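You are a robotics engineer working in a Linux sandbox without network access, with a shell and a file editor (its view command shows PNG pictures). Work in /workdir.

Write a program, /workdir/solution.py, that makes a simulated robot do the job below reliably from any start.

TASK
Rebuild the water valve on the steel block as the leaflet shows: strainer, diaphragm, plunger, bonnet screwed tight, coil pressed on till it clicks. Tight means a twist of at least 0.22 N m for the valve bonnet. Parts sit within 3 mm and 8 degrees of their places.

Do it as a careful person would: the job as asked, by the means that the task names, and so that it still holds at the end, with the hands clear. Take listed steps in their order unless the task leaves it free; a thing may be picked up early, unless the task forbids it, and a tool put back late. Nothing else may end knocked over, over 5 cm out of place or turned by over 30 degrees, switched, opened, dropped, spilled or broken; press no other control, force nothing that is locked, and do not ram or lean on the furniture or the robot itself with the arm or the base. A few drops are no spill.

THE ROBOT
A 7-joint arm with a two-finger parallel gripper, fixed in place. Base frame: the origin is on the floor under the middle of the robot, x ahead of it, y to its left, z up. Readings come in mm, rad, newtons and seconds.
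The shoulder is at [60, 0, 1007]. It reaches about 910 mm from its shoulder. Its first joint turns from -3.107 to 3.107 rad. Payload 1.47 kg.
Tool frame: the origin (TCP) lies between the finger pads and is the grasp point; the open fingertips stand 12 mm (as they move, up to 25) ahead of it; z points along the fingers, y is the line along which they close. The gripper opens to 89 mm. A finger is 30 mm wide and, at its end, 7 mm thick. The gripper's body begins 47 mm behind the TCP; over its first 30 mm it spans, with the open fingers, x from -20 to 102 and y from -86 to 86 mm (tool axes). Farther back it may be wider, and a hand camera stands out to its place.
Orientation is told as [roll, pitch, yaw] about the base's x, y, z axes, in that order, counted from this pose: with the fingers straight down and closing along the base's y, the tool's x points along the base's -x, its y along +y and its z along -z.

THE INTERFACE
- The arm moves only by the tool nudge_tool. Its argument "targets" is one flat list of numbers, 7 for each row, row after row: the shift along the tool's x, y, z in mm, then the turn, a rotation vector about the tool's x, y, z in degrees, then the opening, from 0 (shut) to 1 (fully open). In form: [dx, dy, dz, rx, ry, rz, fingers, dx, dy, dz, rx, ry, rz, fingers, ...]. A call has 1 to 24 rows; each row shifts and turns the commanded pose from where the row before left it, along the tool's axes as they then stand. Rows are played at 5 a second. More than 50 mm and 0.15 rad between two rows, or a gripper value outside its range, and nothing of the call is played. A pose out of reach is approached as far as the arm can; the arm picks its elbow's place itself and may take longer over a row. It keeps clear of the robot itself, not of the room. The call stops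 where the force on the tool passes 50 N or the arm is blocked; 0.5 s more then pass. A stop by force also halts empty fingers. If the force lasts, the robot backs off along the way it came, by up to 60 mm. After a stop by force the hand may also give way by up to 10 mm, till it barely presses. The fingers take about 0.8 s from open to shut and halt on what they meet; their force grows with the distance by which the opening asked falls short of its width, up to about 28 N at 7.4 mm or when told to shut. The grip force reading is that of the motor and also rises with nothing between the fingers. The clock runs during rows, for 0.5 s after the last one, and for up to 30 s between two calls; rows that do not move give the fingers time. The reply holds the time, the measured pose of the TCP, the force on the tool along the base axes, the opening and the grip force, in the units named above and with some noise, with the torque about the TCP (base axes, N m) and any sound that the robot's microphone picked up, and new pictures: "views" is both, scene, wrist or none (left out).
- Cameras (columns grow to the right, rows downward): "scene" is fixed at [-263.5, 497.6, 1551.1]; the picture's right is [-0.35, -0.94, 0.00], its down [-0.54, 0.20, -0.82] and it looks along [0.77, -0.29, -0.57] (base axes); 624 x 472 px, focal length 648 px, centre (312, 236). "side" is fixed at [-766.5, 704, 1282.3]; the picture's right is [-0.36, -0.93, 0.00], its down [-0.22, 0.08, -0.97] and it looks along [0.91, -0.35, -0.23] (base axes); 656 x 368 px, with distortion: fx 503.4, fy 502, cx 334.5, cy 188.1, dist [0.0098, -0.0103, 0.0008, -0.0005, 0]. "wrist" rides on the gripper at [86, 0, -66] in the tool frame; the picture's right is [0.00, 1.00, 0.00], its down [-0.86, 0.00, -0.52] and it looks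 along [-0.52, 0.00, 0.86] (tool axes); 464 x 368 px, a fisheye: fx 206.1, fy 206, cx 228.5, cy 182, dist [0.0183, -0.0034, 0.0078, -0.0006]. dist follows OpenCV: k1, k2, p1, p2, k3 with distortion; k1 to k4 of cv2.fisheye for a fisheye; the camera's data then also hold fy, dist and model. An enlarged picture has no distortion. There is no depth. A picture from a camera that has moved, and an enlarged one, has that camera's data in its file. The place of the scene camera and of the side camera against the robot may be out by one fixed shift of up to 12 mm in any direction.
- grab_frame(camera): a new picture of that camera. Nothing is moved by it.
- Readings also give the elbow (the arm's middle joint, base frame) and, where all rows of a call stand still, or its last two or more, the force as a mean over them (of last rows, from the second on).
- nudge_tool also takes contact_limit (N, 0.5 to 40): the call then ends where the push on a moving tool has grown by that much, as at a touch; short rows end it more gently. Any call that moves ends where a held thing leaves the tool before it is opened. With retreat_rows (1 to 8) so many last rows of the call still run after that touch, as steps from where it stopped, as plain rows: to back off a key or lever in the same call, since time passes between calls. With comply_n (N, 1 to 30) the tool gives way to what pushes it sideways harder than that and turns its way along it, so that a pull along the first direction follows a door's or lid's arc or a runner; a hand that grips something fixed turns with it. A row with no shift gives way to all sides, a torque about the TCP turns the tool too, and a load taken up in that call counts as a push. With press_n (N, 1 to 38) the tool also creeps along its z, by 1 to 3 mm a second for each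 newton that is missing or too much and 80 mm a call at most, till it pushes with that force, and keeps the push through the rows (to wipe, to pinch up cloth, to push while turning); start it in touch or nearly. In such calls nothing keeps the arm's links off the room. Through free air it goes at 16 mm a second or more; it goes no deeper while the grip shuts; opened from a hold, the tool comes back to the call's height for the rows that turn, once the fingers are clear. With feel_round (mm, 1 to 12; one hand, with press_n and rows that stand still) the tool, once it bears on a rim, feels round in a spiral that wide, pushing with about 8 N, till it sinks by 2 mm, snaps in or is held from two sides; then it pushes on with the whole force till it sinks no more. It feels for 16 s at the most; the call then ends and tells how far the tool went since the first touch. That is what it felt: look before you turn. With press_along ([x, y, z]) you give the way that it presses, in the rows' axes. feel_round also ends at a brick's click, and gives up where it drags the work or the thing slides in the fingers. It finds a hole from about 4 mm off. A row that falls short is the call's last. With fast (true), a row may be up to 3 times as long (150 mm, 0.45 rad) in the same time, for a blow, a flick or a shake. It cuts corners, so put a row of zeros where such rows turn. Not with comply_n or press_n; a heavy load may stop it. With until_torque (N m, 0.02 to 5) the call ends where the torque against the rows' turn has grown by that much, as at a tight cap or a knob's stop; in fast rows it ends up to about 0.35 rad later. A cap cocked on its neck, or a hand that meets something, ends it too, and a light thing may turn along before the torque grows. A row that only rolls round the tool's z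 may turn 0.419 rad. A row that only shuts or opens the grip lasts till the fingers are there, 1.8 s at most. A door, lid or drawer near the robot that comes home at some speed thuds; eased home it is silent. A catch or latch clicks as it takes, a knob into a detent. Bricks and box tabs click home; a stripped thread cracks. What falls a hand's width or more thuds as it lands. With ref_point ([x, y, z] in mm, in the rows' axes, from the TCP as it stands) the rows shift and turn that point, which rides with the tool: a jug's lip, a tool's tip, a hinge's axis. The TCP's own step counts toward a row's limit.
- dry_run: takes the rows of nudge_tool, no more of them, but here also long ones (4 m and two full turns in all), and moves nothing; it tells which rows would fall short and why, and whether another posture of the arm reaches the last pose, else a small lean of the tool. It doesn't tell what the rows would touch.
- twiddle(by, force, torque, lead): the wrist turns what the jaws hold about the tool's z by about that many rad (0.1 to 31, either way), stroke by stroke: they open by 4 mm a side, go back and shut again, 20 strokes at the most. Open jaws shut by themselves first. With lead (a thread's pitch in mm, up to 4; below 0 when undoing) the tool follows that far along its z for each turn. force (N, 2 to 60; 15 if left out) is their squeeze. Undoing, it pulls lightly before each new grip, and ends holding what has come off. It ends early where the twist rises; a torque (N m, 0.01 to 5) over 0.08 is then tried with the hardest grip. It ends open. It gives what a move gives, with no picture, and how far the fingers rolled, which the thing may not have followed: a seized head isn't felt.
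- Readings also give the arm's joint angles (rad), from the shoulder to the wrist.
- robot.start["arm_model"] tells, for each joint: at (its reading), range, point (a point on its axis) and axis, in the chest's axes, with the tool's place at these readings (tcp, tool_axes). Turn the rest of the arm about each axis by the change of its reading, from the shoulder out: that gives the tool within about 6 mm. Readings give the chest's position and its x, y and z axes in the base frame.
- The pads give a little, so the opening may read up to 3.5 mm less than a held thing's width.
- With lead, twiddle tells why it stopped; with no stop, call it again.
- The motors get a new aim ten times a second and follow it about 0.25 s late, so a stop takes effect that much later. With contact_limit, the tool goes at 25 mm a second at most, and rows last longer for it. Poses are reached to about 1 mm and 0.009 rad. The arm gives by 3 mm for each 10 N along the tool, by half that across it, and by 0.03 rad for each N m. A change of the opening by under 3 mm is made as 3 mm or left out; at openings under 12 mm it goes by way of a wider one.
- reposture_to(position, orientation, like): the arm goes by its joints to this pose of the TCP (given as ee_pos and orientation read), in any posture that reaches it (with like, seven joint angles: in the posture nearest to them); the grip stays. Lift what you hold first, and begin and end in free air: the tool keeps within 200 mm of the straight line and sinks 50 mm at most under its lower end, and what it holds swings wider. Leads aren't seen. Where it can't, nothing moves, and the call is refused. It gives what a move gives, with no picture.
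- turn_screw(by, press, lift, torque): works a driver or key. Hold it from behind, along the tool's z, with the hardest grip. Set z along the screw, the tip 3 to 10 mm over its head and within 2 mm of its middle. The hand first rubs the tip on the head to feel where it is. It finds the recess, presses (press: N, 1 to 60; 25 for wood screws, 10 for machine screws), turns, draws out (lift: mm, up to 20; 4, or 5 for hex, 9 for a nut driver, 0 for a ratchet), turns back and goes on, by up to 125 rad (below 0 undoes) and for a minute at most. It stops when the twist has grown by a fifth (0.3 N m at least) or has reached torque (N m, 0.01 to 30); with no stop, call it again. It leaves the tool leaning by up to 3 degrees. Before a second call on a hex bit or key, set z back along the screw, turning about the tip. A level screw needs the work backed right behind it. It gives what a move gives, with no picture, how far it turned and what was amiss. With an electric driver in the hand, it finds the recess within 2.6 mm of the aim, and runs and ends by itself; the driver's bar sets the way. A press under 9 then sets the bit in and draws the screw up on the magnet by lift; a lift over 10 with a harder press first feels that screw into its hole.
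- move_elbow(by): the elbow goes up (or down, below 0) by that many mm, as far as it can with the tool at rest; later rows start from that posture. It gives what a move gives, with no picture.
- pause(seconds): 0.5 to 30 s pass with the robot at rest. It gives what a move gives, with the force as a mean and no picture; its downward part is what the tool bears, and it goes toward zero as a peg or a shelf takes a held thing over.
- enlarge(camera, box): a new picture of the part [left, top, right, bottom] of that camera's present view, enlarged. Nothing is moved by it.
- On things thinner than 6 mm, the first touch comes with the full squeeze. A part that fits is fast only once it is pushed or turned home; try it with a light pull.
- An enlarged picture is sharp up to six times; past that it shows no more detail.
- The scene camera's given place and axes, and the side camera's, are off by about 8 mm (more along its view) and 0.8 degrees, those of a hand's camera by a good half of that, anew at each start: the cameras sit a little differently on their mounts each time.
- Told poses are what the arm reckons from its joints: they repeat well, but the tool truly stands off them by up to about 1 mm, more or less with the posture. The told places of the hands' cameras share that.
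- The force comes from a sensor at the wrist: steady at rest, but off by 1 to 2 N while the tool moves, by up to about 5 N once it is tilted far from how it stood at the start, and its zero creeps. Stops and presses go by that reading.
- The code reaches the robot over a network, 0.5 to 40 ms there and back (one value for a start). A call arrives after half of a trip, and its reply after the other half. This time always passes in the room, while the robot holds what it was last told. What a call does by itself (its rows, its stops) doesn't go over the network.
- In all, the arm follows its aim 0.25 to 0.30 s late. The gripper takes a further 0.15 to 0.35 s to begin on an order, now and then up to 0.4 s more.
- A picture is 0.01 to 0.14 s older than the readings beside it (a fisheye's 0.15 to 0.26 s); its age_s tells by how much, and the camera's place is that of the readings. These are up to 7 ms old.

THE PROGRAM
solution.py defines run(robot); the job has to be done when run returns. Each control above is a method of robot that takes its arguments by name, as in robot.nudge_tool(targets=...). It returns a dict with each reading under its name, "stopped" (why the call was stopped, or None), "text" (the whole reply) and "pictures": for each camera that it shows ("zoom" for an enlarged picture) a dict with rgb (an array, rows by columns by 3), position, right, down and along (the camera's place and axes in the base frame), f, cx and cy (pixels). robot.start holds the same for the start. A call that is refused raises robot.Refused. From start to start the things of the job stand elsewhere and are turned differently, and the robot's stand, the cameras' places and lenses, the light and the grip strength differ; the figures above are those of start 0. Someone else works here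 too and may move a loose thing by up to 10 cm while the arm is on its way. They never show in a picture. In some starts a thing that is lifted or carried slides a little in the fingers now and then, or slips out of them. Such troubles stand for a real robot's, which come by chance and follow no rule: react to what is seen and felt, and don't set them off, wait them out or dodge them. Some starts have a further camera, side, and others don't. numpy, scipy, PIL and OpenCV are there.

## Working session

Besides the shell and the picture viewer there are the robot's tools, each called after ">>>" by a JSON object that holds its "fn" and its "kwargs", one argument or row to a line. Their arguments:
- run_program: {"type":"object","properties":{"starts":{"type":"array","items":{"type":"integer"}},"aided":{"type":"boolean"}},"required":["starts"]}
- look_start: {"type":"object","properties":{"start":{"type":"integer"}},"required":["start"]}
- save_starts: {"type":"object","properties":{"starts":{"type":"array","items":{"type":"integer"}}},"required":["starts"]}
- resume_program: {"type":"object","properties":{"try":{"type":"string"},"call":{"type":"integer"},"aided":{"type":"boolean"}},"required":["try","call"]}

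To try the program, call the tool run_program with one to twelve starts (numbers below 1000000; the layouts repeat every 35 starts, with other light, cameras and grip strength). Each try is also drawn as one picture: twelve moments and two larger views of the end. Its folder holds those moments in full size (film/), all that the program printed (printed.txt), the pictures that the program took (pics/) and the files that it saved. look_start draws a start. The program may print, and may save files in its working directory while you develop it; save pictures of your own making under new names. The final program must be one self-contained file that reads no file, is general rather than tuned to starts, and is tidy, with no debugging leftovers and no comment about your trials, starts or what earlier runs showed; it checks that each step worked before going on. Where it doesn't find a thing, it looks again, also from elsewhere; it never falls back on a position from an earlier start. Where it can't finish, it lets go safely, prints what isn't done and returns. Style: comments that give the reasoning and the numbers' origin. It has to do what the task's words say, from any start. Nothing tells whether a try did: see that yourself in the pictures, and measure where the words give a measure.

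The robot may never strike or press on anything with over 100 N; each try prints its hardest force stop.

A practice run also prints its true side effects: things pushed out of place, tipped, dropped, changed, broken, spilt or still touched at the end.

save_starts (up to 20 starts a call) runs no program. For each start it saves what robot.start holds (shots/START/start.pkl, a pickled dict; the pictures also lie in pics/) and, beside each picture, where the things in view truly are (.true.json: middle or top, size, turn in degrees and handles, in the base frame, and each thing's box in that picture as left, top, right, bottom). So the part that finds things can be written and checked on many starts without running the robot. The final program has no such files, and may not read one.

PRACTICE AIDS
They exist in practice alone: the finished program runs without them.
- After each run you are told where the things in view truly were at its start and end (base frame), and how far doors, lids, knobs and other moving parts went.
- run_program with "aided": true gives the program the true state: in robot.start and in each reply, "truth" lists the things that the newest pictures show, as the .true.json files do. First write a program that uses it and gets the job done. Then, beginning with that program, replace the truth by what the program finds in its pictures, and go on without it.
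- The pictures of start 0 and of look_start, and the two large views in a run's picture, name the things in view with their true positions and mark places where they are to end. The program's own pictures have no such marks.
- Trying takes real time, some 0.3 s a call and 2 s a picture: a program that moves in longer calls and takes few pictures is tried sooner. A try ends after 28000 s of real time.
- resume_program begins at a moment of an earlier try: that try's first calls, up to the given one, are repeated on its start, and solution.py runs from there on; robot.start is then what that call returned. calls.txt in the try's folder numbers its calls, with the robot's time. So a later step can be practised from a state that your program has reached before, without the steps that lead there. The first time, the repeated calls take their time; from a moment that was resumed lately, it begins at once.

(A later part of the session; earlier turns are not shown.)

```bash
cd /workdir; sed -n 108,157p src/2_models.py; sed -n 1,32p src/3_vision.py; cat src/4_arm.py
```

```text
    bonnet = Part(
        "bonnet", [Tube(22.7, (0, 19), 19), Tube(22.7, (12, 19)), Tube(13, (19, 23)), Tube(7.5, (23, 54.5)),
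                   Tube(5.9, (54, 56))],
        [ring(23, 0.3), ring(23, 19.1), ring(13, 23.1), ring(13, 20.1), ring(7.5, 23.1), ring(7.5, 54.5),
         ring(5.9, 56)], [(23, 0.5, 19), (7.5, 23, 54.5)],
        seat=(CHAMBER_X, 0, 51), mouth=86, rim=54, grip=(46, 8, 0), waists=[(15, 24, 54.5)],
        tips=(90, 113), rights=20)
    coil = Part(
        "coil", [Tube(16, (0.8, 27.2), 9.5), Tube(15.2, (0, 2), 9.5), Tube(15.2, (1.5, 28), 8), Box(*terminal), *pins],
        [ring(16, z) for z in (0.85, 2.85, 25.15, 27.15)] + [ring(9.5, 0), ring(8, 1.5), ring(8, 28)], [(16, 1, 27)],
        seat=(CHAMBER_X, 0, 67.8), mouth=100, rim=75, grip=(32, 9, 0), waists=[(32, 1, 27)],
        tips=(90, 180), rights=28, colour="red", paint=[ring(12.5, 0), ring(12.5, 28)],
        key=[box_edges(*terminal), *pin_edges], repeat=2 * np.pi, alike=True)
    return [strainer, diaphragm, plunger, bonnet, coil]


FULL_OPENING = 88.7
EMPTY = 1.2  # shut fingers with nothing between them read less than this
PAD_HALF = 15.0
CAMERA_AT = np.array([86.0, 0.0, -66.0])


def fingertip(opening):
    """How far the tips stand ahead of the TCP: 55 mm links carry them, 12 mm open and 25 mm shut."""
    return np.sqrt(55 ** 2 - (opening / 2 - 8.9) ** 2) - 30


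def finger_boxes(opening):
    """Each finger's pad, its backing, and the link that rises outward from it."""
    boxes, tip = [], fingertip(opening)
    for side in -1, 1:
        for half, inner, outer, front, back in ((PAD_HALF, 0, 7, 0, 40), (8, 7, 13.5, 9, 50),
                                                (14, 0, 22, 40, 75), (6, 20, 36, 48, 95), (6, 36, 51, 57, 100)):
            ys = side * (opening / 2 + inner), side * (opening / 2 + outer)
            boxes.append(Box((-half, half), ys, (tip - back, tip - front)))
    return boxes


# The gripper's body and flange, the box on its back, the camera and the camera's strut.
HAND_BOXES = [Box((-26, 26), (-52, 52), (-85, -47)), Box((-38, 38), (-53, 53), (-200, -85)),
              Box((-56, -30), (-17, 17), (-120, -83)), Box((74, 108), (-13, 13), (-99, -66)),
              Box((38, 76), (-7, 7), (-128, -90))]
HAND_SKIN = np.vstack([box.surface(22.0) for box in HAND_BOXES])


def hand_skin(opening):
    return np.vstack([HAND_SKIN] + [box.surface(7.0 if i % 5 < 2 else 14.0)
                                    for i, box in enumerate(finger_boxes(opening))])


# ---------------------------------------------------------------- pictures

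EDGE_BINS = 8


class View:
    """A picture with its camera.

    mend is the hand camera's mounting error, shared by all its views and filled in by the
    calibration; fingers are what stood in the way when the picture was taken.
    """

    def __init__(self, picture, mend=np.eye(4), fingers=None):
        self.rgb, self.mend, self.fingers = picture["rgb"], mend, [fingers] if fingers else []
        u, _, vt = np.linalg.svd(np.array([picture["right"], picture["down"], picture["along"]], float).T)
        self.told = pose_of(picture["position"], u @ vt)
        self.focal = np.array([picture["f"], picture.get("fy", picture["f"])])
        self.centre = np.array([picture["cx"], picture["cy"]]) - 0.5  # told from the pixel's corner
        self.fisheye = np.array(picture["dist"]) if picture.get("model") == "fisheye" else None
        self.size = np.array(self.rgb.shape[1::-1])
        smooth = cv2.GaussianBlur(self.rgb.astype(np.float32), (0, 0), 0.8)
        self.slopes = [cv2.Sobel(smooth, -1, dx, 1 - dx, scale=1 / 8) for dx in (1, 0)]
        self.steepness = np.sqrt((self.slopes[0] ** 2 + self.slopes[1] ** 2).sum(2))
        self.grain = max(float(np.percentile(self.steepness, 35)), 0.6)  # most of a picture is blank

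    @property
    def camera(self):
        return self.told @ self.mend

    @property
    def eye(self):
        return self.camera[:3, 3]
# ---------------------------------------------------------------- the arm

LINK_RADIUS = 65.0  # the links show up to 50 mm in the fixed cameras' pictures; the rest is margin


class Joints:
    """The arm's own model, to know beforehand where its joints and links would go."""

    def __init__(self, start):
        model = start["arm_model"]
        self.chest = pose_of(start["chest position"], np.array(start["chest axes"], float).T)
        self.at, self.limits = np.array(model["at"]), np.array(model["range"])
        self.points, self.axes = np.array(model["point"], float), unit(np.array(model["axis"], float))
        self.tool = pose_of(model["tcp"], np.array(model["tool_axes"], float).T)
        self.shoulder = carry(self.chest, self.points[0])
        self.span = norm(self.points[3] - self.points[1]) + norm(self.points[5] - self.points[3])

    def forward(self, angles):
        pose, points, axes = self.chest, [], []
        for point, axis, change in zip(self.points, self.axes, angles - self.at):
            points.append(carry(pose, point))
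            axes.append(pose[:3, :3] @ axis)
            step = turn(*axis * change)
            step[:3, 3] = point - step[:3, :3] @ point
            pose = pose @ step
        return pose @ self.tool, np.array(points), np.array(axes)

    @staticmethod
    def skeleton(tool, points, axes):
        """Points of the elbow, forearm and wrist such that every link stays within LINK_RADIUS of one.

        The forearm runs along joint 5's axis. It hangs on the elbow by a bracket that stands 110 mm out
        along joint 4's axis, and at its other end bends aside to reach round joint 6.
        """
        forearm = points[5] - np.outer(np.arange(0, 340, 55), axes[4])
        bracket = np.array([points[3], (points[3] + forearm[5]) / 2, forearm[5], forearm[4]])
        bracket -= np.outer([60, 60, 60, 30], axes[3])
        bend = np.vstack([forearm[:2] + side * axes[5] for side in (-45, 45)])
        return np.vstack([points[2:4], bracket, forearm, bend, carry(tool, np.outer([-170, -225, -280], UP))])

    def solve(self, angles, goal):
        """The angles and the skeleton that give this pose with the least change, or None.

        Straight, the arm is neither exact nor stiff, so the last 3 mm of its span stay unused.
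        """
        for _ in range(25):
            tool, points, axes = self.forward(angles)
            # A turn counts as the way that it makes at 250 mm, the hand's length.
            error = np.r_[goal[:3, 3] - tool[:3, 3], 250 * cv2.Rodrigues(goal[:3, :3] @ tool[:3, :3].T)[0][:, 0]]
            if norm(error) < 1:
                bent = norm(points[5] - points[1]) < self.span - 3
                return (angles, self.skeleton(tool, points, axes)) if bent else None
            slopes = np.c_[np.cross(axes, tool[:3, 3] - points), 250 * axes].T
            change = slopes.T @ np.linalg.solve(slopes @ slopes.T + 25 * np.eye(6), error)
            angles = angles + change * min(1, 0.5 / np.abs(change).max())
        return None

    def unwound(self, pose):
        """The angles for a pose with the elbow up and joint 3 near zero, or None."""
        outward = heading(pose[:3, 3] - self.shoulder)
        solved = self.solve(np.array([outward, 0.2, 0, 1.8, 0, 1.2, wrap(outward - np.pi - split(pose)[0])]), pose)
        return solved and solved[0]

    def allowed(self, angles, spare=0.0):
        """Clear of the joints' ends, and of a straight wrist, through which joints 5 and 7 would spin."""
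        within = np.abs(angles - self.limits.mean(1)) < np.ptp(self.limits, axis=1) / 2 - 0.15 - spare
        return within.all() and angles[5] > 0.2 + spare


def split(pose):
    """A tool pose as its yaw and the tilt (a rotation vector in the base's axes) that follows the yaw."""
    z, w = Rotation.from_matrix(pose[:3, :3] @ FINGERS_DOWN).as_quat()[2:]
    yaw = 2 * np.arctan2(z, w)
    return yaw, rotvec(pose @ inv(tool_pose((0, 0, 0), yaw)))


def tool_pose(position, yaw, tilt=(0, 0, 0)):
    return shift(*position) @ turn(*tilt) @ turn(z=yaw) @ pose_of((0, 0, 0), FINGERS_DOWN)


def between(start, goal, step=35.0, swing=0.14, long_way=False):
    """Poses along the straight line to the goal, at most step mm and swing rad apart."""
    (yaw, tilt), (last_yaw, last_tilt) = split(start), split(goal)
    way, spin = goal[:3, 3] - start[:3, 3], wrap(last_yaw - yaw)
    spin -= 2 * np.pi * np.sign(spin) * long_way
    count = int(max(norm(way) / step, (abs(spin) + norm(last_tilt - tilt)) / swing)) + 1
    return [tool_pose(start[:3, 3] + t * way, yaw + t * spin, tilt + t * (last_tilt - tilt))
            for t in np.arange(1, count + 1) / count]


class Arm:
    """The robot's controls in terms of poses."""

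    def __init__(self, robot):
        self.robot, self.joints = robot, Joints(robot.start)
        self.mend, self.heard, self.dropped = np.eye(4), "", False
        self.read(robot.start)
        self.lens = View(robot.start["pictures"]["wrist"])
        self.mount = inv(self.tool) @ self.lens.told
        self.aim, self.opening = self.tool, min(self.width, FULL_OPENING)

    def read(self, reply):
        axes = Rotation.from_euler("xyz", reply["orientation"]).as_matrix() @ FINGERS_DOWN
        self.tool, self.angles = pose_of(reply["ee_pos"], axes), np.array(reply["joint angles"])
        self.width, self.torque = reply["width"], np.array(reply["ft_torque"])
        self.heard += str(reply.get("heard") or "")
        self.dropped |= "left the tool" in (reply["stopped"] or "")
        return reply["stopped"]

    def play(self, poses, **limits):
        """Goes through the poses. Returns why the arm stopped early, or None."""
        for first in range(0, len(poses), 24):
            rows = []
            for pose in poses[first:first + 24]:
                # The robot rounds each row's shift to 0.1 mm; what that leaves out goes into the next row.
                step = inv(self.aim) @ pose
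                shifts, turns = np.round(step[:3, 3], 1), np.round(rotvec(step) / DEG, 2)
                self.aim = self.aim @ nudged([*shifts, *turns * DEG])
                rows += [*shifts, *turns, self.opening / FULL_OPENING]
            stopped = self.read(self.robot.nudge_tool(targets=[float(x) for x in rows], **limits))
            if stopped:
                self.aim = self.tool
                return stopped
        return None

    def move(self, poses):
        """A move through free air that ends at rest, so that readings and pictures agree."""
        stopped = self.play(poses + poses[-1:] * 2)
        if stopped:
            raise Upset(f"the move was stopped ({stopped})")
        # Rows count from the robot's own aim. Beyond its usual error, that aim is not where ours is.
        gap = inv(self.aim) @ self.tool
        if norm(gap[:3, 3]) > 1.5 or norm(rotvec(gap)) > 0.012:
            self.aim = self.tool

    def feel(self, *goals, force, step=2.0):
        """Creeps through the goals till the push has grown by force. Returns whether it did."""
        poses = [pose for a, b in zip((self.aim, *goals), goals) for pose in between(a, b, step)]
        stopped = self.play(poses, contact_limit=force)
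        if stopped and "as much as was asked" not in stopped:
            raise Upset(f"the move was stopped ({stopped})")
        return bool(stopped)

    def raise_elbow(self):
        """Loops of the hand let the elbow drift sideways, and joints 1 and 3 towards their ends.

        Joint 2 keeps its sign as the elbow rises. With the wrong sign, joint 3 would go to its end and not to zero.
        """
        up = self.joints.unwound(self.aim)
        if abs(self.angles[2]) > 0.45 and abs(self.angles[1]) > 0.25 and up is not None and up[1] * self.angles[1] > 0:
            with suppress(self.robot.Refused):
                self.read(self.robot.move_elbow(by=250))
            self.move([self.aim])

    def reposture(self, goal):
        """Raises the elbow, and goes by the joints to the goal in the unwound posture."""
        angles = Rotation.from_matrix(goal[:3, :3] @ FINGERS_DOWN).as_euler("xyz")
        with suppress(self.robot.Refused):
            self.read(self.robot.move_elbow(by=250))
        with suppress(self.robot.Refused):
            self.read(self.robot.reposture_to(position=goal[:3, 3].tolist(), orientation=angles.tolist(),
                                              like=self.joints.unwound(goal).tolist()))
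            self.aim = goal
        self.move([self.aim])

    def back_off(self, distance):
        """Draws the hand back along the fingers, as far of the distance as the arm reaches."""
        poses = between(self.aim, self.aim @ shift(z=-distance), 6)
        self.move([self.aim] + [pose for pose in poses if self.joints.solve(self.angles, pose)])

    def corrected(self, goal):
        """The aim that brings the tool, as it now stands off its aim, to the goal."""
        return shift(*self.aim[:3, 3] - self.tool[:3, 3]) @ goal

    def got_to(self, poses):
        """Which pose of a turn the tool has come to."""
        return np.argmin([norm(rotvec(inv(pose) @ self.tool)) for pose in poses])

    def set_opening(self, opening):
        self.opening = float(np.clip(opening, 0, FULL_OPENING))
        self.play([self.aim])

    def view(self, picture):
        return View(picture, self.mend, Thing("fingers", finger_boxes(self.width) + HAND_BOXES[:1], pose=self.tool))

    def look(self):
        return self.view(self.robot.grab_frame(camera="wrist")["pictures"]["wrist"])

    def zoom(self, point, radius):
        """An enlarged picture of what lies within radius of the point."""
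        camera = self.tool @ self.mount @ self.mend
        middle = self.lens.project(np.asarray(point), camera)
        half = np.clip(self.lens.focal[0] * radius / norm(point - camera[:3, 3]), 24, 125)
        middle = np.clip(middle, half, self.lens.size - half)
        box = [int(x) for x in (*middle - half, *middle + half)]
        return self.view(self.robot.enlarge(camera="wrist", box=box)["pictures"]["zoom"])
```

```bash
cd /workdir; cat src/5_bench.py
```

```text
# ---------------------------------------------------------------- the bench

OVERVIEW = 335.0  # TCP over the table at which the fingertips clear a standing A3 leaflet
SURE = 0.55  # share of its edges that must show for a thing to count as found: chance gives up to a third
SEEN = 0.42  # the share for a thing that is partly hidden, or whose shiny walls drown its edges
CERTAIN = 0.64  # the share that no look-alike gives: an empty seat's rings are good for 0.53, its part for 0.7 at least


def asides(lean):
    """The ways in which a hand may lean: away from the robot, or 1 rad to either side of that."""
    return (0, 1, -1) if lean else (0,)


class Bench:
    """What stands where, how it is found, and how the hand gets about without touching it."""

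    def __init__(self, robot):
        self.robot, self.arm = robot, Arm(robot)
        self.body, self.board, self.parts = valve_body(), parts_board(), valve_parts()
        self.table = self.leaflet = self.clutter = self.lost_at = None
        self.fitted = self.body.riders  # the parts that sit in the valve
        self.valve_lost = False
        # The part in the fingers, and its pose in the tool's frame: now, and when it was gripped or last slid.
        self.held = self.in_hand = self.as_gripped = self.held_width = self.taken_from = None

    # Getting about

    def things(self, *but):
        everything = [self.body, self.board, self.leaflet, *self.parts]
        return [thing for thing in everything if thing and thing.pose is not None and thing not in but]

    def screens(self, *but):
        """The things that may hide another's edges, and whose places are known well enough to say where."""
        return self.things(self.board, self.leaflet, *but)

    def distance(self, points, *but):
        """From each point to the nearest thing; what is held does not count."""
        gaps = [points[..., 2] - self.table] + [thing.distance(points) for thing in self.things(self.held, *but)]
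        if self.clutter is not None:
            gaps.append(self.clutter.query(points, distance_upper_bound=150)[0] - 25)
        return np.min(gaps, axis=0)

    def clearance(self, poses, opening, *but, load=np.zeros((0, 3))):
        """The hand's least distance from everything at each pose, with a load given in the tool's frame."""
        skin = np.vstack([hand_skin(opening), load])
        return self.distance(np.array([carry(pose, skin) for pose in poses]), *but).min(1)

    def links_clear(self, skeleton):
        return self.distance(skeleton).min() > LINK_RADIUS

    def reachable(self, pose, planned=False):
        """Whether the arm can hold a pose, whichever way the wrist rolls there.

        By the time a planned pose is needed the elbow will have moved, so it must leave some to spare.
        """
        further = shift(*5 * planned * unit(pose[:3, 3] - self.arm.joints.shoulder))
        solved = self.arm.joints.solve(self.arm.angles, further @ pose)
        if solved is None or not self.links_clear(solved[1]):
            return False
        return self.arm.joints.allowed(np.r_[solved[0][:6], wrap(solved[0][6])], 0.4 * planned)

    def drawn_in(self, pose):
        """The pose, brought nearer to the robot as far as it must be to be reached."""
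        inward = unit((self.arm.joints.shoulder - pose[:3, 3]) * (1, 1, 0))
        for mm in range(0, 200, 15):
            if self.arm.joints.solve(self.arm.angles, shift(*inward * mm) @ pose):
                return shift(*inward * (mm + 10 * (mm > 0))) @ pose
        return pose

    def passable(self, poses):
        angles, joints = self.arm.angles, self.arm.joints
        free = False  # the arm may start close to a joint's end, but must not go back there
        for pose in poses:
            solved = joints.solve(angles, pose)
            if solved is None or not self.links_clear(solved[1]) or free and not joints.allowed(solved[0]):
                return False
            angles, free = solved[0], joints.allowed(solved[0])
        return free

    def load(self):
        return carry(self.in_hand, self.held.skin) if self.held else np.zeros((0, 3))

    def headroom(self, pose):
        """How far the hand and its load are above the tallest of the things that may be pushed into their way."""
        tops = [self.table + part.height + BOARD_FLOOR for part in self.parts if part is not self.held]
        tops += [carry(part.pose, part.skin)[:, 2].max() for part in self.fitted]
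        return carry(pose, np.vstack([hand_skin(self.arm.width), self.load()]))[:, 2].min() - max(tops)

    def route(self, goal, opening):
        """The legs of the lowest clear way to the goal (up, across, down), or None. Low, as a part may drop."""
        start, load = self.arm.aim, self.load()
        here, there = self.clearance([start, goal], opening, load=load)
        if there < 2 or not self.reachable(goal):
            return None
        margin, rooms = min(15, here - 1, there - 1), (self.headroom(start), self.headroom(goal))
        levels = [5, 20, max(*rooms, 35), 70, 130, OVERVIEW - 95]
        if self.held:  # from one low place to another, it need clear only what is known to be in between
            levels = [*np.arange(max(rooms), 0, 12), *levels]
        if norm((goal - start)[:2, 3]) < 20 and norm(rotvec(inv(start) @ goal)) < 0.4:
            levels.insert(0, min(rooms))  # a small correction needs no climb
        for level in levels:
            raised = [self.drawn_in(shift(z=level - room) @ pose) if level > room + 0.5 else pose
                      for pose, room in zip((start, goal), rooms)]
            stops = [start, *raised, goal]
            for long_way in False, True:
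                legs = [between(stops[i], stops[i + 1], long_way=long_way and i == 1) for i in range(3)]
                fine = [between(stops[i], stops[i + 1], 12, 0.1, long_way and i == 1) for i in range(3)]
                if self.passable(sum(legs, [])):
                    if self.clearance(sum(fine, []), opening, load=load).min() > margin:
                        return legs
                    break
        return None

    def travel(self, goal):
        """Goes to the goal. Returns False, unmoved, if there is no clear way."""
        arm, legs = self.arm, self.route(goal, self.arm.width)
        if legs is None:
            return False
        for leg in legs:
            step = inv(arm.aim) @ leg[-1]
            # Going down among things, it feels its way. A big turn would upset the force's reading.
            if self.headroom(leg[-1]) < min(30, self.headroom(arm.aim) - 1) and norm(rotvec(step)) < 0.4:
                if arm.feel(*leg, force=8, step=5):
                    raise Upset("the hand met something on its way down")
                arm.move(leg[-1:])
            elif norm(step[:3, 3]) > 0.1 or norm(rotvec(step)) > 0.001:
                arm.move(leg)
        if self.headroom(goal) > 0 and not self.held:
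            arm.raise_elbow()
        return True

    def unwind(self):
        """Joints 1 and 3 can wind up against each other.

        With the upper arm upright they share one axis. So from there, high over the table,
        they unwind on a short way inward while the rest of the arm hardly moves.
        """
        arm, shoulder = self.arm, self.arm.joints.shoulder
        if abs(arm.angles[2]) > 0.8:
            outward, roll = heading(arm.aim[:3, 3] - shoulder), np.clip(arm.angles[6], -2, 2)
            foot = shift(*shoulder[:2], self.table + OVERVIEW + 30) @ turn(z=outward)
            poses = [foot @ tool_pose((radius, 0, 0), -np.pi - roll) for radius in range(340, 560, 10)]
            upright = np.argmin([abs(arm.joints.unwound(pose)[1]) for pose in poses])
            if self.travel(poses[upright]):
                arm.reposture(poses[max(upright - 5, 0)])

    def viewpoint(self, point, distance, roll, lean=0.0, aside=0.0):
        """A tool pose that shows the point clear of the fingers.

        roll is about the last joint's angle. The tool leans so as to point away from the robot,
        which gains reach, or aside of that way.
        """
        outward = heading(point - self.arm.joints.shoulder)
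        tilt = carry(turn(z=outward + aside), np.array([0, -lean, 0]))
        pose = tool_pose((0, 0, 0), outward - np.pi - roll, tilt)
        # The picture is free from 20 degrees behind the tool's z to the fingers at 40: aim at the middle.
        seen = CAMERA_AT + distance * np.array([-np.sin(10 * DEG), 0, np.cos(10 * DEG)])
        return self.drawn_in(shift(*point - carry(pose, seen)) @ pose)

    def visit(self, viewpoints):
        """Goes to the first of the poses that has a clear way to it and, being only for a look, room to spare."""
        return any(self.clearance([pose], self.arm.width)[0] > 15 and self.travel(pose) for pose in viewpoints)

    def go_look(self, point, distance, roll, lean=0.0):
        """Returns False, unmoved, if there is no clear way to such a viewpoint."""
        return self.visit(self.viewpoint(point, distance, roll, lean, aside) for aside in asides(lean))

    def rolls(self):
        """Rolls of the wrist to look with: the present one first, then ever more different ones."""
        now = np.clip(self.arm.angles[6], -2.5, 2.5)
        return [now] + sorted(np.linspace(-2.4, 2.4, 5), key=lambda roll: abs(abs(roll - now) - 1.8))

    # Finding the board, the block and the leaflet

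    def locate_board(self):
        """From the start's pictures, else from a sweep of the hand round the robot."""
        arm, pictures = self.arm, self.robot.start["pictures"]
        views = [View(pictures[name]) for name in ("wrist", "scene", "side") if name in pictures]
        shoulder = arm.joints.shoulder
        first = heading(arm.tool[:3, 3] - shoulder)
        height = max(arm.tool[2, 3], shoulder[2]) + 90
        for swing in 0, 0.5, 1.0, 0.4, -0.2, -0.7, -1.2, None:
            for view in views:
                self.board.pose = find_board(view)
                if self.board.pose is not None and norm(self.board.pose[:3, 3] - shoulder) < 1000:
                    self.table = self.board.pose[2, 3]
                    return
            if swing is not None:
                arm.move(between(arm.aim, shift(z=height - arm.aim[2, 3]) @ arm.aim))
                place = np.r_[carry(turn(z=first + swing), np.array([420, 0, 0]))[:2] + shoulder[:2], height]
                roll = np.clip(arm.angles[6], -1.8, 1.8)
                arm.move(between(arm.aim, tool_pose(place, first + swing - np.pi - roll)))
                views = [arm.look(), View(self.robot.grab_frame(camera="scene")["pictures"]["scene"])]
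        raise GiveUp("the parts board is nowhere to be seen")

    def overview(self, point):
        """Two stereo pairs, facing opposite ways, from high over the point."""
        arm, pairs = self.arm, []
        rise = self.table + OVERVIEW - arm.aim[2, 3]
        if rise > 0 and self.leaflet is None:
            arm.move(between(arm.aim, self.drawn_in(shift(z=rise) @ arm.aim)))
        self.unwind()
        for roll in sorted((-np.pi / 2, np.pi / 2), key=lambda r: abs(r - arm.angles[6])):
            pose = self.viewpoint(np.r_[point[:2], self.table], 400, roll)
            if self.travel(self.drawn_in(shift(z=self.table + OVERVIEW - pose[2, 3]) @ pose)):
                first = arm.look()
                inward = unit((arm.joints.shoulder - arm.aim[:3, 3]) * (1, 1, 0))
                arm.move(between(arm.aim, shift(*35 * inward) @ arm.aim))
                pairs.append((first, arm.look()))
        return pairs

    def map_obstacles(self, pairs):
        """Whatever stands taller than the valve's own things is to be kept clear of."""
        points = np.vstack([np.zeros((0, 3))] + [stereo_points(*pair) for pair in pairs])
        points = points[(points[:, 2] > self.table + 20) & (points[:, 2] < self.table + OVERVIEW - 60)]
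        for thing in self.body, self.board:
            if thing.pose is not None:
                aside = norm((points - thing.pose[:3, 3])[:, :2], axis=1)
                points = points[(thing.distance(points) > 25) & (aside > 90)]
        self.leaflet = leaning_sheet(points, self.table, self.board.pose[:3, 3])
        points = points[points[:, 2] > self.table + 75]
        if self.leaflet:
            points = points[self.leaflet.distance(points) > 15]
        if len(points):  # a lone point is a mismatch
            points = points[cKDTree(points).query_ball_point(points, 25, return_length=True) > 4]
        self.clutter = cKDTree(points) if len(points) else None

    def lookouts(self, point):
        """Overviews from over the point, and then from further round it."""
        for offset in (0, 0), (0, 200), (150, 0), (0, -200), (-150, 0):
            yield self.overview(point[:2] + offset)

    def find_body(self, views):
        """Searches the table for the steel block and checks the best finds from above. Returns its pose or None."""
        stances, found = [turn(z=yaw) for yaw in circle(48)[:24]], []
        for view in views:
            cells = np.r_[view.eye[:2], self.table] + grid(490, 140)
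            cells = cells[view.inside(view.project(cells), 20)]
            cells = cells[norm(cells - self.arm.joints.shoulder, axis=1) < 950]
            for _, guess in search(view, self.body, stances, cells, 70, 7)[:3]:
                for flip in 0, np.pi:  # the block alone looks the same both ways round
                    found.append(fit([view], self.body, guess @ turn(z=flip), [8, 8, 12, .01, .01, .08], 8))
        for guess, _ in sorted(found, key=lambda entry: -entry[1])[:4]:
            height = self.arm.tool[2, 3] + 66 - guess[2, 3]
            if self.go_look(guess[:3, 3], height, self.rolls()[0]):
                view = self.arm.zoom(guess[:3, 3], 130)
                pose, share = max((self.refit_body(view, guess @ turn(z=flip)) for flip in (0, np.pi)),
                                  key=lambda entry: entry[1])
                if share > SURE:
                    return shift(*pose[:3, 3]) @ turn(z=heading(pose[:3, 0]))
        return None

    def refit_body(self, view, guess):
        """The body's pose in one view, from a guess that may be some 20 mm and 8 degrees out."""
        stances = [pose_of((0, 0, dz), guess[:3, :3]) @ turn(z=0.04 * k) for dz in (-12, 0, 12) for k in range(-3, 4)]
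        others = self.screens(self.body)
        for _, guess in search(view, self.body, stances, [guess[:3, 3]], 27, 3, others):
            return fit([view], self.body, guess, [8, 8, 8, .012, .012, .05], 4, others)
        return guess, 0.0

    def calibrate(self):
        """Finds how the camera really sits on the hand: the block must be in one place from all sides.

        Rolling the wrist shows the camera's place across the tool, leaning it the place along it.
        """
        arm, body, matches = self.arm, self.body, []
        middle = carry(body.pose, np.array([-10, 0, 40]))
        side = np.sign(arm.angles[6]) or 1
        for roll, lean, distance in ((2.3, 0, 210), (1.5, 28, 170), (0.5, 0, 160), (-0.5, 28, 170),
                                     (-1.4, 14, 200), (-2.3, 0, 165)):
            if self.go_look(middle, distance, side * roll, lean * DEG):
                view = arm.zoom(middle, 80)
                pose, share = self.refit_body(view, body.pose)
                if share < SEEN:
                    raise Upset("the valve is not where it was")
                matches.append(Match(view, body, pose, 1.5))
        if len(matches) < 4:
            raise Upset("there are too few clear views of the valve")

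        def misses(values):
            return [match.misses(body.pose @ nudged(values[:6]), nudged(values[6:])) for match in matches]

        # The block lies flat on the table; the mount is good to some 8 mm and half a degree.
        doubt, values = np.array([20, 20, 20, 1e-4, 1e-4, .05, 8, 8, 8, .015, .015, .015]), np.zeros(12)
        for noise in 40, 10, 3, 2:
            values = adjust(lambda v: np.concatenate(misses(v)), doubt, values, noise)
        # The arm's own error leaves up to 1 mm between the views; twice that means that the block was moved.
        if any(np.percentile(np.abs(px), 75) > 2 * m.view.scale(middle) for px, m in zip(misses(values), matches)):
            raise Upset("the views of the valve do not agree")
        body.pose = body.pose @ nudged(values[:6])
        arm.mend[:] = arm.mend @ nudged(values[6:])
        self.table = self.board.pose[2, 3] = body.pose[2, 3]

    def get_bearings(self):
        self.arm.set_opening(FULL_OPENING)
        self.arm.raise_elbow()
        if self.board.pose is None:
            self.locate_board()
        pairs, self.body.pose = [], None
        for fresh in self.lookouts(self.board.pose[:3, 3]):
            pairs += fresh
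            for first, _ in fresh:  # seen from straight above, the board tells the table's height better
                pose = find_board(first)
                if pose is not None and norm(pose[:2, 3] - self.board.pose[:2, 3]) < 150:
                    self.board.pose, self.table = pose, pose[2, 3]
            self.map_obstacles(pairs)
            self.body.pose = self.find_body([first for first, _ in fresh])
            if self.body.pose is not None:
                self.calibrate()
                return self.map_obstacles(pairs)
        raise GiveUp("the valve on its steel block is nowhere to be seen")
```

```bash
cd /workdir; cat src/6_finder.py
```

```text
# ---------------------------------------------------------------- finding the parts

SEAT_DOUBT = [2, 2, 2, .06, .06, .1]  # how far a part that was put in may be off its seat, along and round x, y, z
SMALL = 25.0  # the size under which a part has rings much like those of an empty seat


def level_frame(pose):
    """The frame of a lying part: z along its axis, y level, x downward."""
    y = unit(np.cross(UP, pose[:3, 2]))
    return pose_of(pose[:3, 3], np.c_[np.cross(y, pose[:3, 2]), y, pose[:3, 2]])


def is_lying(pose):
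    return abs(pose[2, 2]) < 0.8


def spaced(poses, gap):
    """Those of the poses that are not within gap of an earlier one."""
    kept = []
    for pose in poses:
        if all(norm((pose - other)[:2, 3]) > gap for other in kept):
            kept.append(pose)
    return kept


class Finder(Bench):
    """Finds and measures the parts: loose, in the fingers, and in the valve."""

    def loose(self):
        return [part for part in self.parts if part not in self.fitted and part is not self.held]

    def lose(self, part):
        """The part has to be found anew, and is doubted a little more where it seemed to be."""
        self.lost_at, part.pose = part.middle(), None
        part.mirages.append(self.lost_at)

    def ground(self, point):
        """The height of what lies under a point: the board's floor, the valve's foot, the block or the table."""
        for thing, slab in (self.board, 0), (self.body, 1), (self.body, 0):
            box, (x, y, _) = thing.solids[slab], carry(inv(thing.pose), point)
            if box.low[0] < x < box.high[0] and box.low[1] < y < box.high[1]:
                return self.table + box.high[2]
        return self.table

    def ports(self):
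        """The floors of the inlet and the chamber, where a part that falls may be caught."""
        return [self.body.pose @ part.seat for part in self.parts[:2]]

    def fit_resting(self, view, part, guess, reach):
        """Fits a part that keeps its stance and its height: that fixes its distance from one camera."""
        others = self.screens(part)
        if is_lying(guess):
            return fit([view], part, guess, [.5, 3, 3, .15, .04, .3], reach, others, level_frame(guess))
        return fit([view], part, guess, [3, 3, .3, .015, .015, .1], reach, others)

    def turn_key(self, view, part, pose, others):
        """The pose turned about the part's axis to where its tab or terminal, faint as it is, shows best."""
        turned = [pose @ spin for spin in part.spins(2)]
        return max(turned, key=lambda guess: evidence(view, part.key, guess, others, miss=0.5))

    def close_up(self, part, pose):
        return self.arm.zoom(part.middle(pose), part.size + 16)

    def measure(self, part, guess, view=None):
        """A close look at a loose part within 12 mm of the guess. Returns its pose and share."""
        view, middle = view or self.close_up(part, guess), part.middle(guess)
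        others = self.screens(part)
        yaws = (-.2, -.1, 0, .1, .2) if is_lying(guess) else (0,)
        stances = [turn(z=yaw) @ shift(*-middle) @ guess @ spin for yaw in yaws for spin in part.spins(20)]
        tries = [self.fit_resting(view, part, pose, 1.5)
                 for _, pose in [(0, guess)] + search(view, part, stances, [middle], 12, 1, others)]
        pose, share = max(tries, key=lambda entry: entry[1])
        if part.repeat:
            tries = [self.fit_resting(view, part, self.turn_key(view, part, way, others), 1.0)
                     for way in part.ways_up(pose)]
            pose, share = max(tries, key=lambda entry: evidence(view, part, entry[0], others, miss=1))
        if share < SURE:  # a part that fell may be propped on something
            propped, better = fit([view], part, pose, [2, 2, 2, .15, .15, .15], 2.5, others, shift(*middle))
            pose, share = (propped, better) if better > SURE + 0.05 else (pose, share)
        return pose, share

    def fit_any_way(self, views, part, floor):
        """The pose and share of a part that is propped or wedged near a point of the floor: every tilt is tried.

        Among so many tries some fit the rings of other things. So the part's colour must show
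        where it should, and a part that has none must at least be clear of those things.
        """
        def refit(guess):
            return fit(views, part, guess, [3, 3, 3, .15, .15, .15], 2, others, shift(*part.middle(guess)))

        def likely(guess):
            if not part.colour:
                return self.distance(carry(guess, part.skin), part).min() > -2
            shown = [view.read(mask, view.traced(part.paint, guess, others)[1]) for view, mask in zip(views, masks)]
            return np.hstack(shown).sum() > 2 + 0.6 * np.hstack(shown).size

        masks = [view.colour(part.colour) for view in views if part.colour]
        others, tries = self.screens(part), []
        for tip in range(0, 181 if max(part.tips) > 90 else 91, 15):  # the plunger is the same either way up
            for _, pose in search(views[0], part, part.stances(tip), [floor], 12, 1.5, others):
                middle = part.middle(pose)
                sight = np.outer((1, 0, 0), unit(middle - views[0].eye))
                for view in views[1:]:  # this one tells where the part is along the first one's line of sight
                    for _, pose in search(view, part, [shift(*-middle) @ pose], [middle], 24, 1.5, others, sight):
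                        middle = part.middle(pose)
                pose, share = refit(pose)
                if part.repeat and share > SEEN:
                    pose, share = refit(self.turn_key(views[0], part, pose, others))
                if likely(pose):
                    tries.append((sum(evidence(view, part, pose, others, miss=1) for view in views), pose, share))
        return max(tries, key=lambda entry: entry[0])[1:] if tries else (shift(*floor), 0.0)

    def check_stance(self, part, views, poses):
        """Height and lean were taken for granted in each view's pose. Two views together tell them."""
        middle = crossing([view.eye for view in views], [part.middle(pose) for pose in poses])
        guess = shift(*middle - part.middle(poses[-1])) @ poses[-1]
        pose, share = fit(views, part, guess, [2, 2, 2, .1, .1, .1], 1.5, self.screens(part), shift(*middle))
        # The two views are good to about 0.7 mm and 1.5 degrees; it takes three times that to count.
        rise, lean = part.middle(pose)[2] - part.middle(poses[-1])[2], norm(pose[:3, 2] - poses[-1][:3, 2])
        if share > SEEN and (abs(rise) > 2.1 or lean > 4.5 * DEG):
            part.pose = pose
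            raise Upset(f"the {part.name} does not rest as it seemed to")

    def cells_for(self, part, view, centre):
        """The squares of ground, 35 mm wide, on which the view may show the part."""
        cells = np.r_[centre[:2], self.table] + grid(175, 35)
        cells = cells[view.inside(view.project(cells)) & (norm(cells - self.arm.joints.shoulder, axis=1) < 900)]
        if part.colour:
            side = int(45 * view.scale(centre))
            amount = cv2.boxFilter(view.colour(part.colour).astype(np.float32), -1, (side, side))
            cells = cells[view.read(amount, view.project(cells + 15 * UP)) > 0.005]
        return [np.r_[cell[:2], height] for cell in cells
                for height in {self.ground(cell + corner) for corner in grid(35, 35)}]

    def leads(self, part, tip, view, cells):
        """Where a view may show the part in one stance, each as (score, pose)."""
        others, step = self.screens(part), 2.5 if part.size < SMALL else 3.5
        for score, pose in search(view, part, part.stances(tip), cells, 17.5, step, others)[:12]:
            skin = carry(pose, part.skin)
            grounded = abs(skin[:, 2].min() - self.ground(part.middle(pose))) < 2
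            if grounded and all(other.distance(skin).min() > -3 for other in others):
                pose, share = self.fit_resting(view, part, pose, 2.5)
                yield score + share - part.doubt_at(pose), pose

    def hunt(self, part, wide, centre, tiled=False):
        """Searches a wide view for a part in every stance, and checks the best leads close up.

        Tiled, it searches up to nine enlarged pieces of that view, which is slower but shows three times as much.
        """
        cells = np.reshape(self.cells_for(part, wide, centre), (-1, 3))
        tiles = np.round((cells - centre)[:, :2] / 140) * tiled
        groups = [cells[(tiles == tile).all(1)] for tile in np.unique(tiles, axis=0)]
        views = [self.arm.zoom(group.mean(0), 70 + part.size) if tiled else wide for group in groups]
        finds, wood = [], wide.colour("wood")

        def worth(pose, share):
            # The empty socket has rings like the plunger. That mirrors the wood in its wall, but not in its top.
            skin = carry(pose, part.skin)
            wooden = wide.read(wood, wide.project(skin[skin[:, 2] > skin[:, 2].max() - 1])).mean() > 0.7
            return 0.0 if wooden and part.name == "plunger" else share - part.doubt_at(pose)

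        for tip in (0, *part.tips):
            leads = [lead for view, group in zip(views, groups) for lead in self.leads(part, tip, view, group)]
            leads.sort(key=lambda entry: -entry[0])
            for guess in spaced([pose for score, pose in leads if score > 0.6], 6)[:4]:
                pose, share = self.measure(part, guess)
                finds.append((worth(pose, share), pose))
                if finds[-1][0] > CERTAIN:
                    return pose
        # It may rest in none of its usual ways: where it half fitted, or in the valve.
        finds.sort(key=lambda entry: -entry[0])
        middles = [part.middle(pose) for share, pose in finds if tiled or share > SEEN]
        floors = spaced([shift(*middle[:2], self.ground(middle)) for middle in middles], 12)[:4]
        for floor in [pose[:3, 3] for pose in floors + self.ports() * tiled]:
            if wide.inside(wide.project(floor)):
                pose, share = self.fit_any_way([self.close_up(part, shift(*floor))], part, floor)
                if worth(pose, share) > CERTAIN:
                    return pose
        return finds[0][1] if finds and finds[0][0] > SEEN else None

    def in_sight(self, part, view, least):
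        """Whether this share of the part, at least, is not hidden behind other things."""
        shown = view.traced(part, part.pose, self.screens(part))[0]
        return len(shown) > least * len(part.outline(part.pose, view.eye))

    def review(self, view, centre):
        """Checks every loose part that is in plain view, and hunts for the missing ones."""
        for part in self.loose():
            if part.pose is not None and view.inside(view.project(part.middle()), 20):
                if self.in_sight(part, view, 0.6):
                    pose, share = self.fit_resting(view, part, part.pose, 1.5)
                    if share < SURE:
                        pose, share = self.measure(part, part.pose)
                    part.pose = pose if share > SEEN else None
        # The plunger's rings would match the bigger parts too, so those are ruled out first.
        for part in sorted(self.loose(), key=lambda part: (not part.colour, -part.size)):
            if part.pose is None:
                part.pose = self.hunt(part, view, centre)

    def track_board(self, view):
        """The outline gives its place, the socket which way round it lies. If that is hidden, as it was."""
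        def worth(pose):
            share = fit([view], self.board, pose, [3, 3, .1, 0, 0, 0], 3, self.screens())[1]
            return share + 0.1 * pose[:3, 0] @ self.board.pose[:3, 0]

        board = find_board(view, self.table)
        if board is not None:
            self.board.pose = max(board, board @ turn(z=np.pi), key=worth)

    def survey(self, part):
        """Looks from more and more places till the part is found."""
        board, body = self.board.pose[:3, 3], self.body.pose[:3, 3]
        last = board if part.pose is None and self.lost_at is None else self.lost_at
        last = np.r_[(part.middle() if part.pose is not None else last)[:2], self.table]
        first = board if norm(last - board) < 130 else last
        wider = [(board + body) / 2 + carry(turn(z=angle), np.array([240, 0, 0])) for angle in circle(6)]
        for count, centre in enumerate([first, first, board, body, (board + body) / 2, *wider]):
            if any(self.go_look(centre, 280, roll) for roll in self.rolls()[count % 2:]):
                view = self.arm.zoom(centre, 185)
                self.track_board(view)
                self.review(view, centre)
                if part.pose is None:
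                    part.pose = self.hunt(part, view, centre, tiled=True)
            if part.pose is not None and (count or all(other.pose is not None for other in self.loose())):
                return
        raise Upset(f"the {part.name} is nowhere to be seen")

    def track_body(self, radius=80):
        """Measures the valve afresh in this posture of the arm, whose own small errors then cancel."""
        view, others = self.arm.zoom(self.body.pose[:3, 3] + 30 * UP, radius), self.screens(self.body)
        pose, share = fit([view], self.body, self.body.pose, [1.5, 1.5, .3, 0, 0, .01], 2.5, others)
        if share < SURE:
            moved, better = self.refit_body(view, self.body.pose)
            if better > share + 0.1:
                # Sliding it along the line of sight onto the table takes out what one view cannot tell.
                ray = moved[:3, 3] - view.eye
                moved = shift(*ray * (self.table - moved[2, 3]) / ray[2]) @ moved
                pose, share = fit([view], self.body, moved, [1.5, 1.5, .3, .005, .005, .01], 2.5, others)
        if share < SEEN:
            self.valve_lost = True
            raise Upset("the valve is not where it was")
        self.move_body(pose)

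    def refind_body(self):
        for fresh in self.lookouts(self.body.pose[:3, 3]):
            pose = self.find_body([first for first, _ in fresh])
            if pose is not None:
                self.valve_lost = False
                self.move_body(pose)
                return self.track_body(130)
        raise GiveUp("the valve on its steel block is nowhere to be seen")

    def move_body(self, pose):
        """The block stays flat on the table, and what is fitted goes with it."""
        pose = shift(*pose[:2, 3], self.table) @ turn(z=heading(pose[:3, 0]))
        for part in self.fitted:
            part.pose = pose @ inv(self.body.pose) @ part.pose
        self.body.pose = pose

    def holding(self):
        """Whether the grip is still the one that was taken; a soft part creeps by a few tenths."""
        return not self.arm.dropped and abs(self.arm.width - self.held_width) < 2

    def see_in_hand(self):
        """Measures how the held part sits between the pads.

        One camera tells little along its line of sight. So the part is taken to be as it was gripped,
        unless its picture has clearly changed as it would by sliding down the pads and swinging about y.
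        """
        arm, part = self.arm, self.held
        guess = arm.tool @ self.as_gripped
        view = self.close_up(part, guess)
        across = unit(np.cross(arm.tool[:3, 1], -UP))
        down = np.cross(across, arm.tool[:3, 1])
        pads = pose_of(carry(arm.tool, (fingertip(arm.width) - 8) * UP), np.c_[across, arm.tool[:3, 1], down])
        others, spin = self.screens(part, self.body), 0.05 if part.repeat > np.pi else 0.01
        pose, share = fit([view], part, guess, [.6, 1, .3, .008, .012, spin], 1.5, others, pads)
        plane = np.array([0.15 * across, down, pads[:3, 1]])  # 2 mm up to 18 mm down, and 1.5 mm across
        for swings, doubt in ([0], .012), (range(-28, 29, 4), .05):  # the simpler change first
            stances = [turn(*pads[:3, 1] * swing * DEG) @ shift(*-pads[:3, 3]) @ guess for swing in swings]
            for _, slid in search(view, part, stances, [pads[:3, 3] + 8 * down], 10.5, 1, others, plane):
                slid, better = fit([view], part, slid, [.4, 1, 2, .008, doubt, spin], 1.5, others, pads)
                change = view.project(carry(slid, part.skin)) - view.project(carry(pose, part.skin))
                if better > share + 0.08 and norm(change, axis=1).mean() > view.scale(pads[:3, 3]):
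                    pose, share, self.as_gripped = slid, better, inv(arm.tool) @ slid
        if share < 0.3 or not self.holding():
            raise Upset(f"the {part.name} is not as it was in the fingers")
        part.pose, self.in_hand = pose, inv(arm.tool) @ pose

    def fit_seated(self, views, part, home):
        """The pose and share of a part that is at home, or up to 8 mm above it, or turned, or upside down."""
        others = self.screens(part)
        tries = [fit(views, part, shift(z=rise) @ home, SEAT_DOUBT, 2.5, others) for rise in (0, 3, 7)]
        pose, share = max(tries, key=lambda entry: entry[1])
        if part.repeat:
            # It was the right way up when it was taken, so the other way must fit clearly better to count.
            for way, lead in zip(part.ways_up(pose), (0, 0.08)):
                turned, better = fit(views, part, self.turn_key(views[0], part, way, others), SEAT_DOUBT, 2.5, others)
                pose, share = (turned, better) if better > share + lead else (pose, share)
        return pose, share

    def seated(self, part, seat, turn_limit):
        """Whether the part is at this pose in the body's frame, judged from two sides.

        If it is found near there, its pose is kept either way.
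        """
        arm, views = self.arm, []
        part.pose = self.body.pose @ seat
        middle = part.middle()
        # One view from above and a slanting one. It takes some 28 degrees between them to tell the height.
        for distance, lean in (170, 0), (150, 30 * DEG):
            poses = [self.viewpoint(middle, distance, roll, lean, aside)
                     for roll, aside in product(self.rolls(), asides(lean))]
            for view in views:
                poses.sort(key=lambda pose: max(unit(carry(pose, CAMERA_AT) - middle) @ unit(view.eye - middle),
                                                np.cos(28 * DEG)))
            if not self.visit(poses):
                raise Upset(f"there is no clear view of the {part.name}")
            before = self.body.pose
            self.track_body(95)
            for view in views:  # the earlier view keeps its place against the valve
                view.told = self.body.pose @ inv(before) @ view.told
            views.append(arm.zoom(part.middle(self.body.pose @ seat), part.size + 12))
        home = self.body.pose @ seat
        pose, share = self.fit_seated(views, part, home)
        found = share > (CERTAIN if part.size < SMALL else SEEN)
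        if not found:
            pose, share = self.fit_any_way(views, part, home[:3, 3])
            found = share > CERTAIN
        part.pose, self.lost_at = pose if found else None, home[:3, 3]
        off = inv(home) @ pose
        x, y, z = part.middle(off) - part.middle(np.eye(4))
        turned = part.repeat and abs(wrap(heading(off[:3, 0]), part.repeat)) > turn_limit
        # Two thirds of the task's 3 mm and 8 degrees; the rest is left for the error of measuring.
        return found and np.hypot(x, y) < 2 and -3 < z < 2 and tilt_of(off) < 5.3 * DEG and not turned
```

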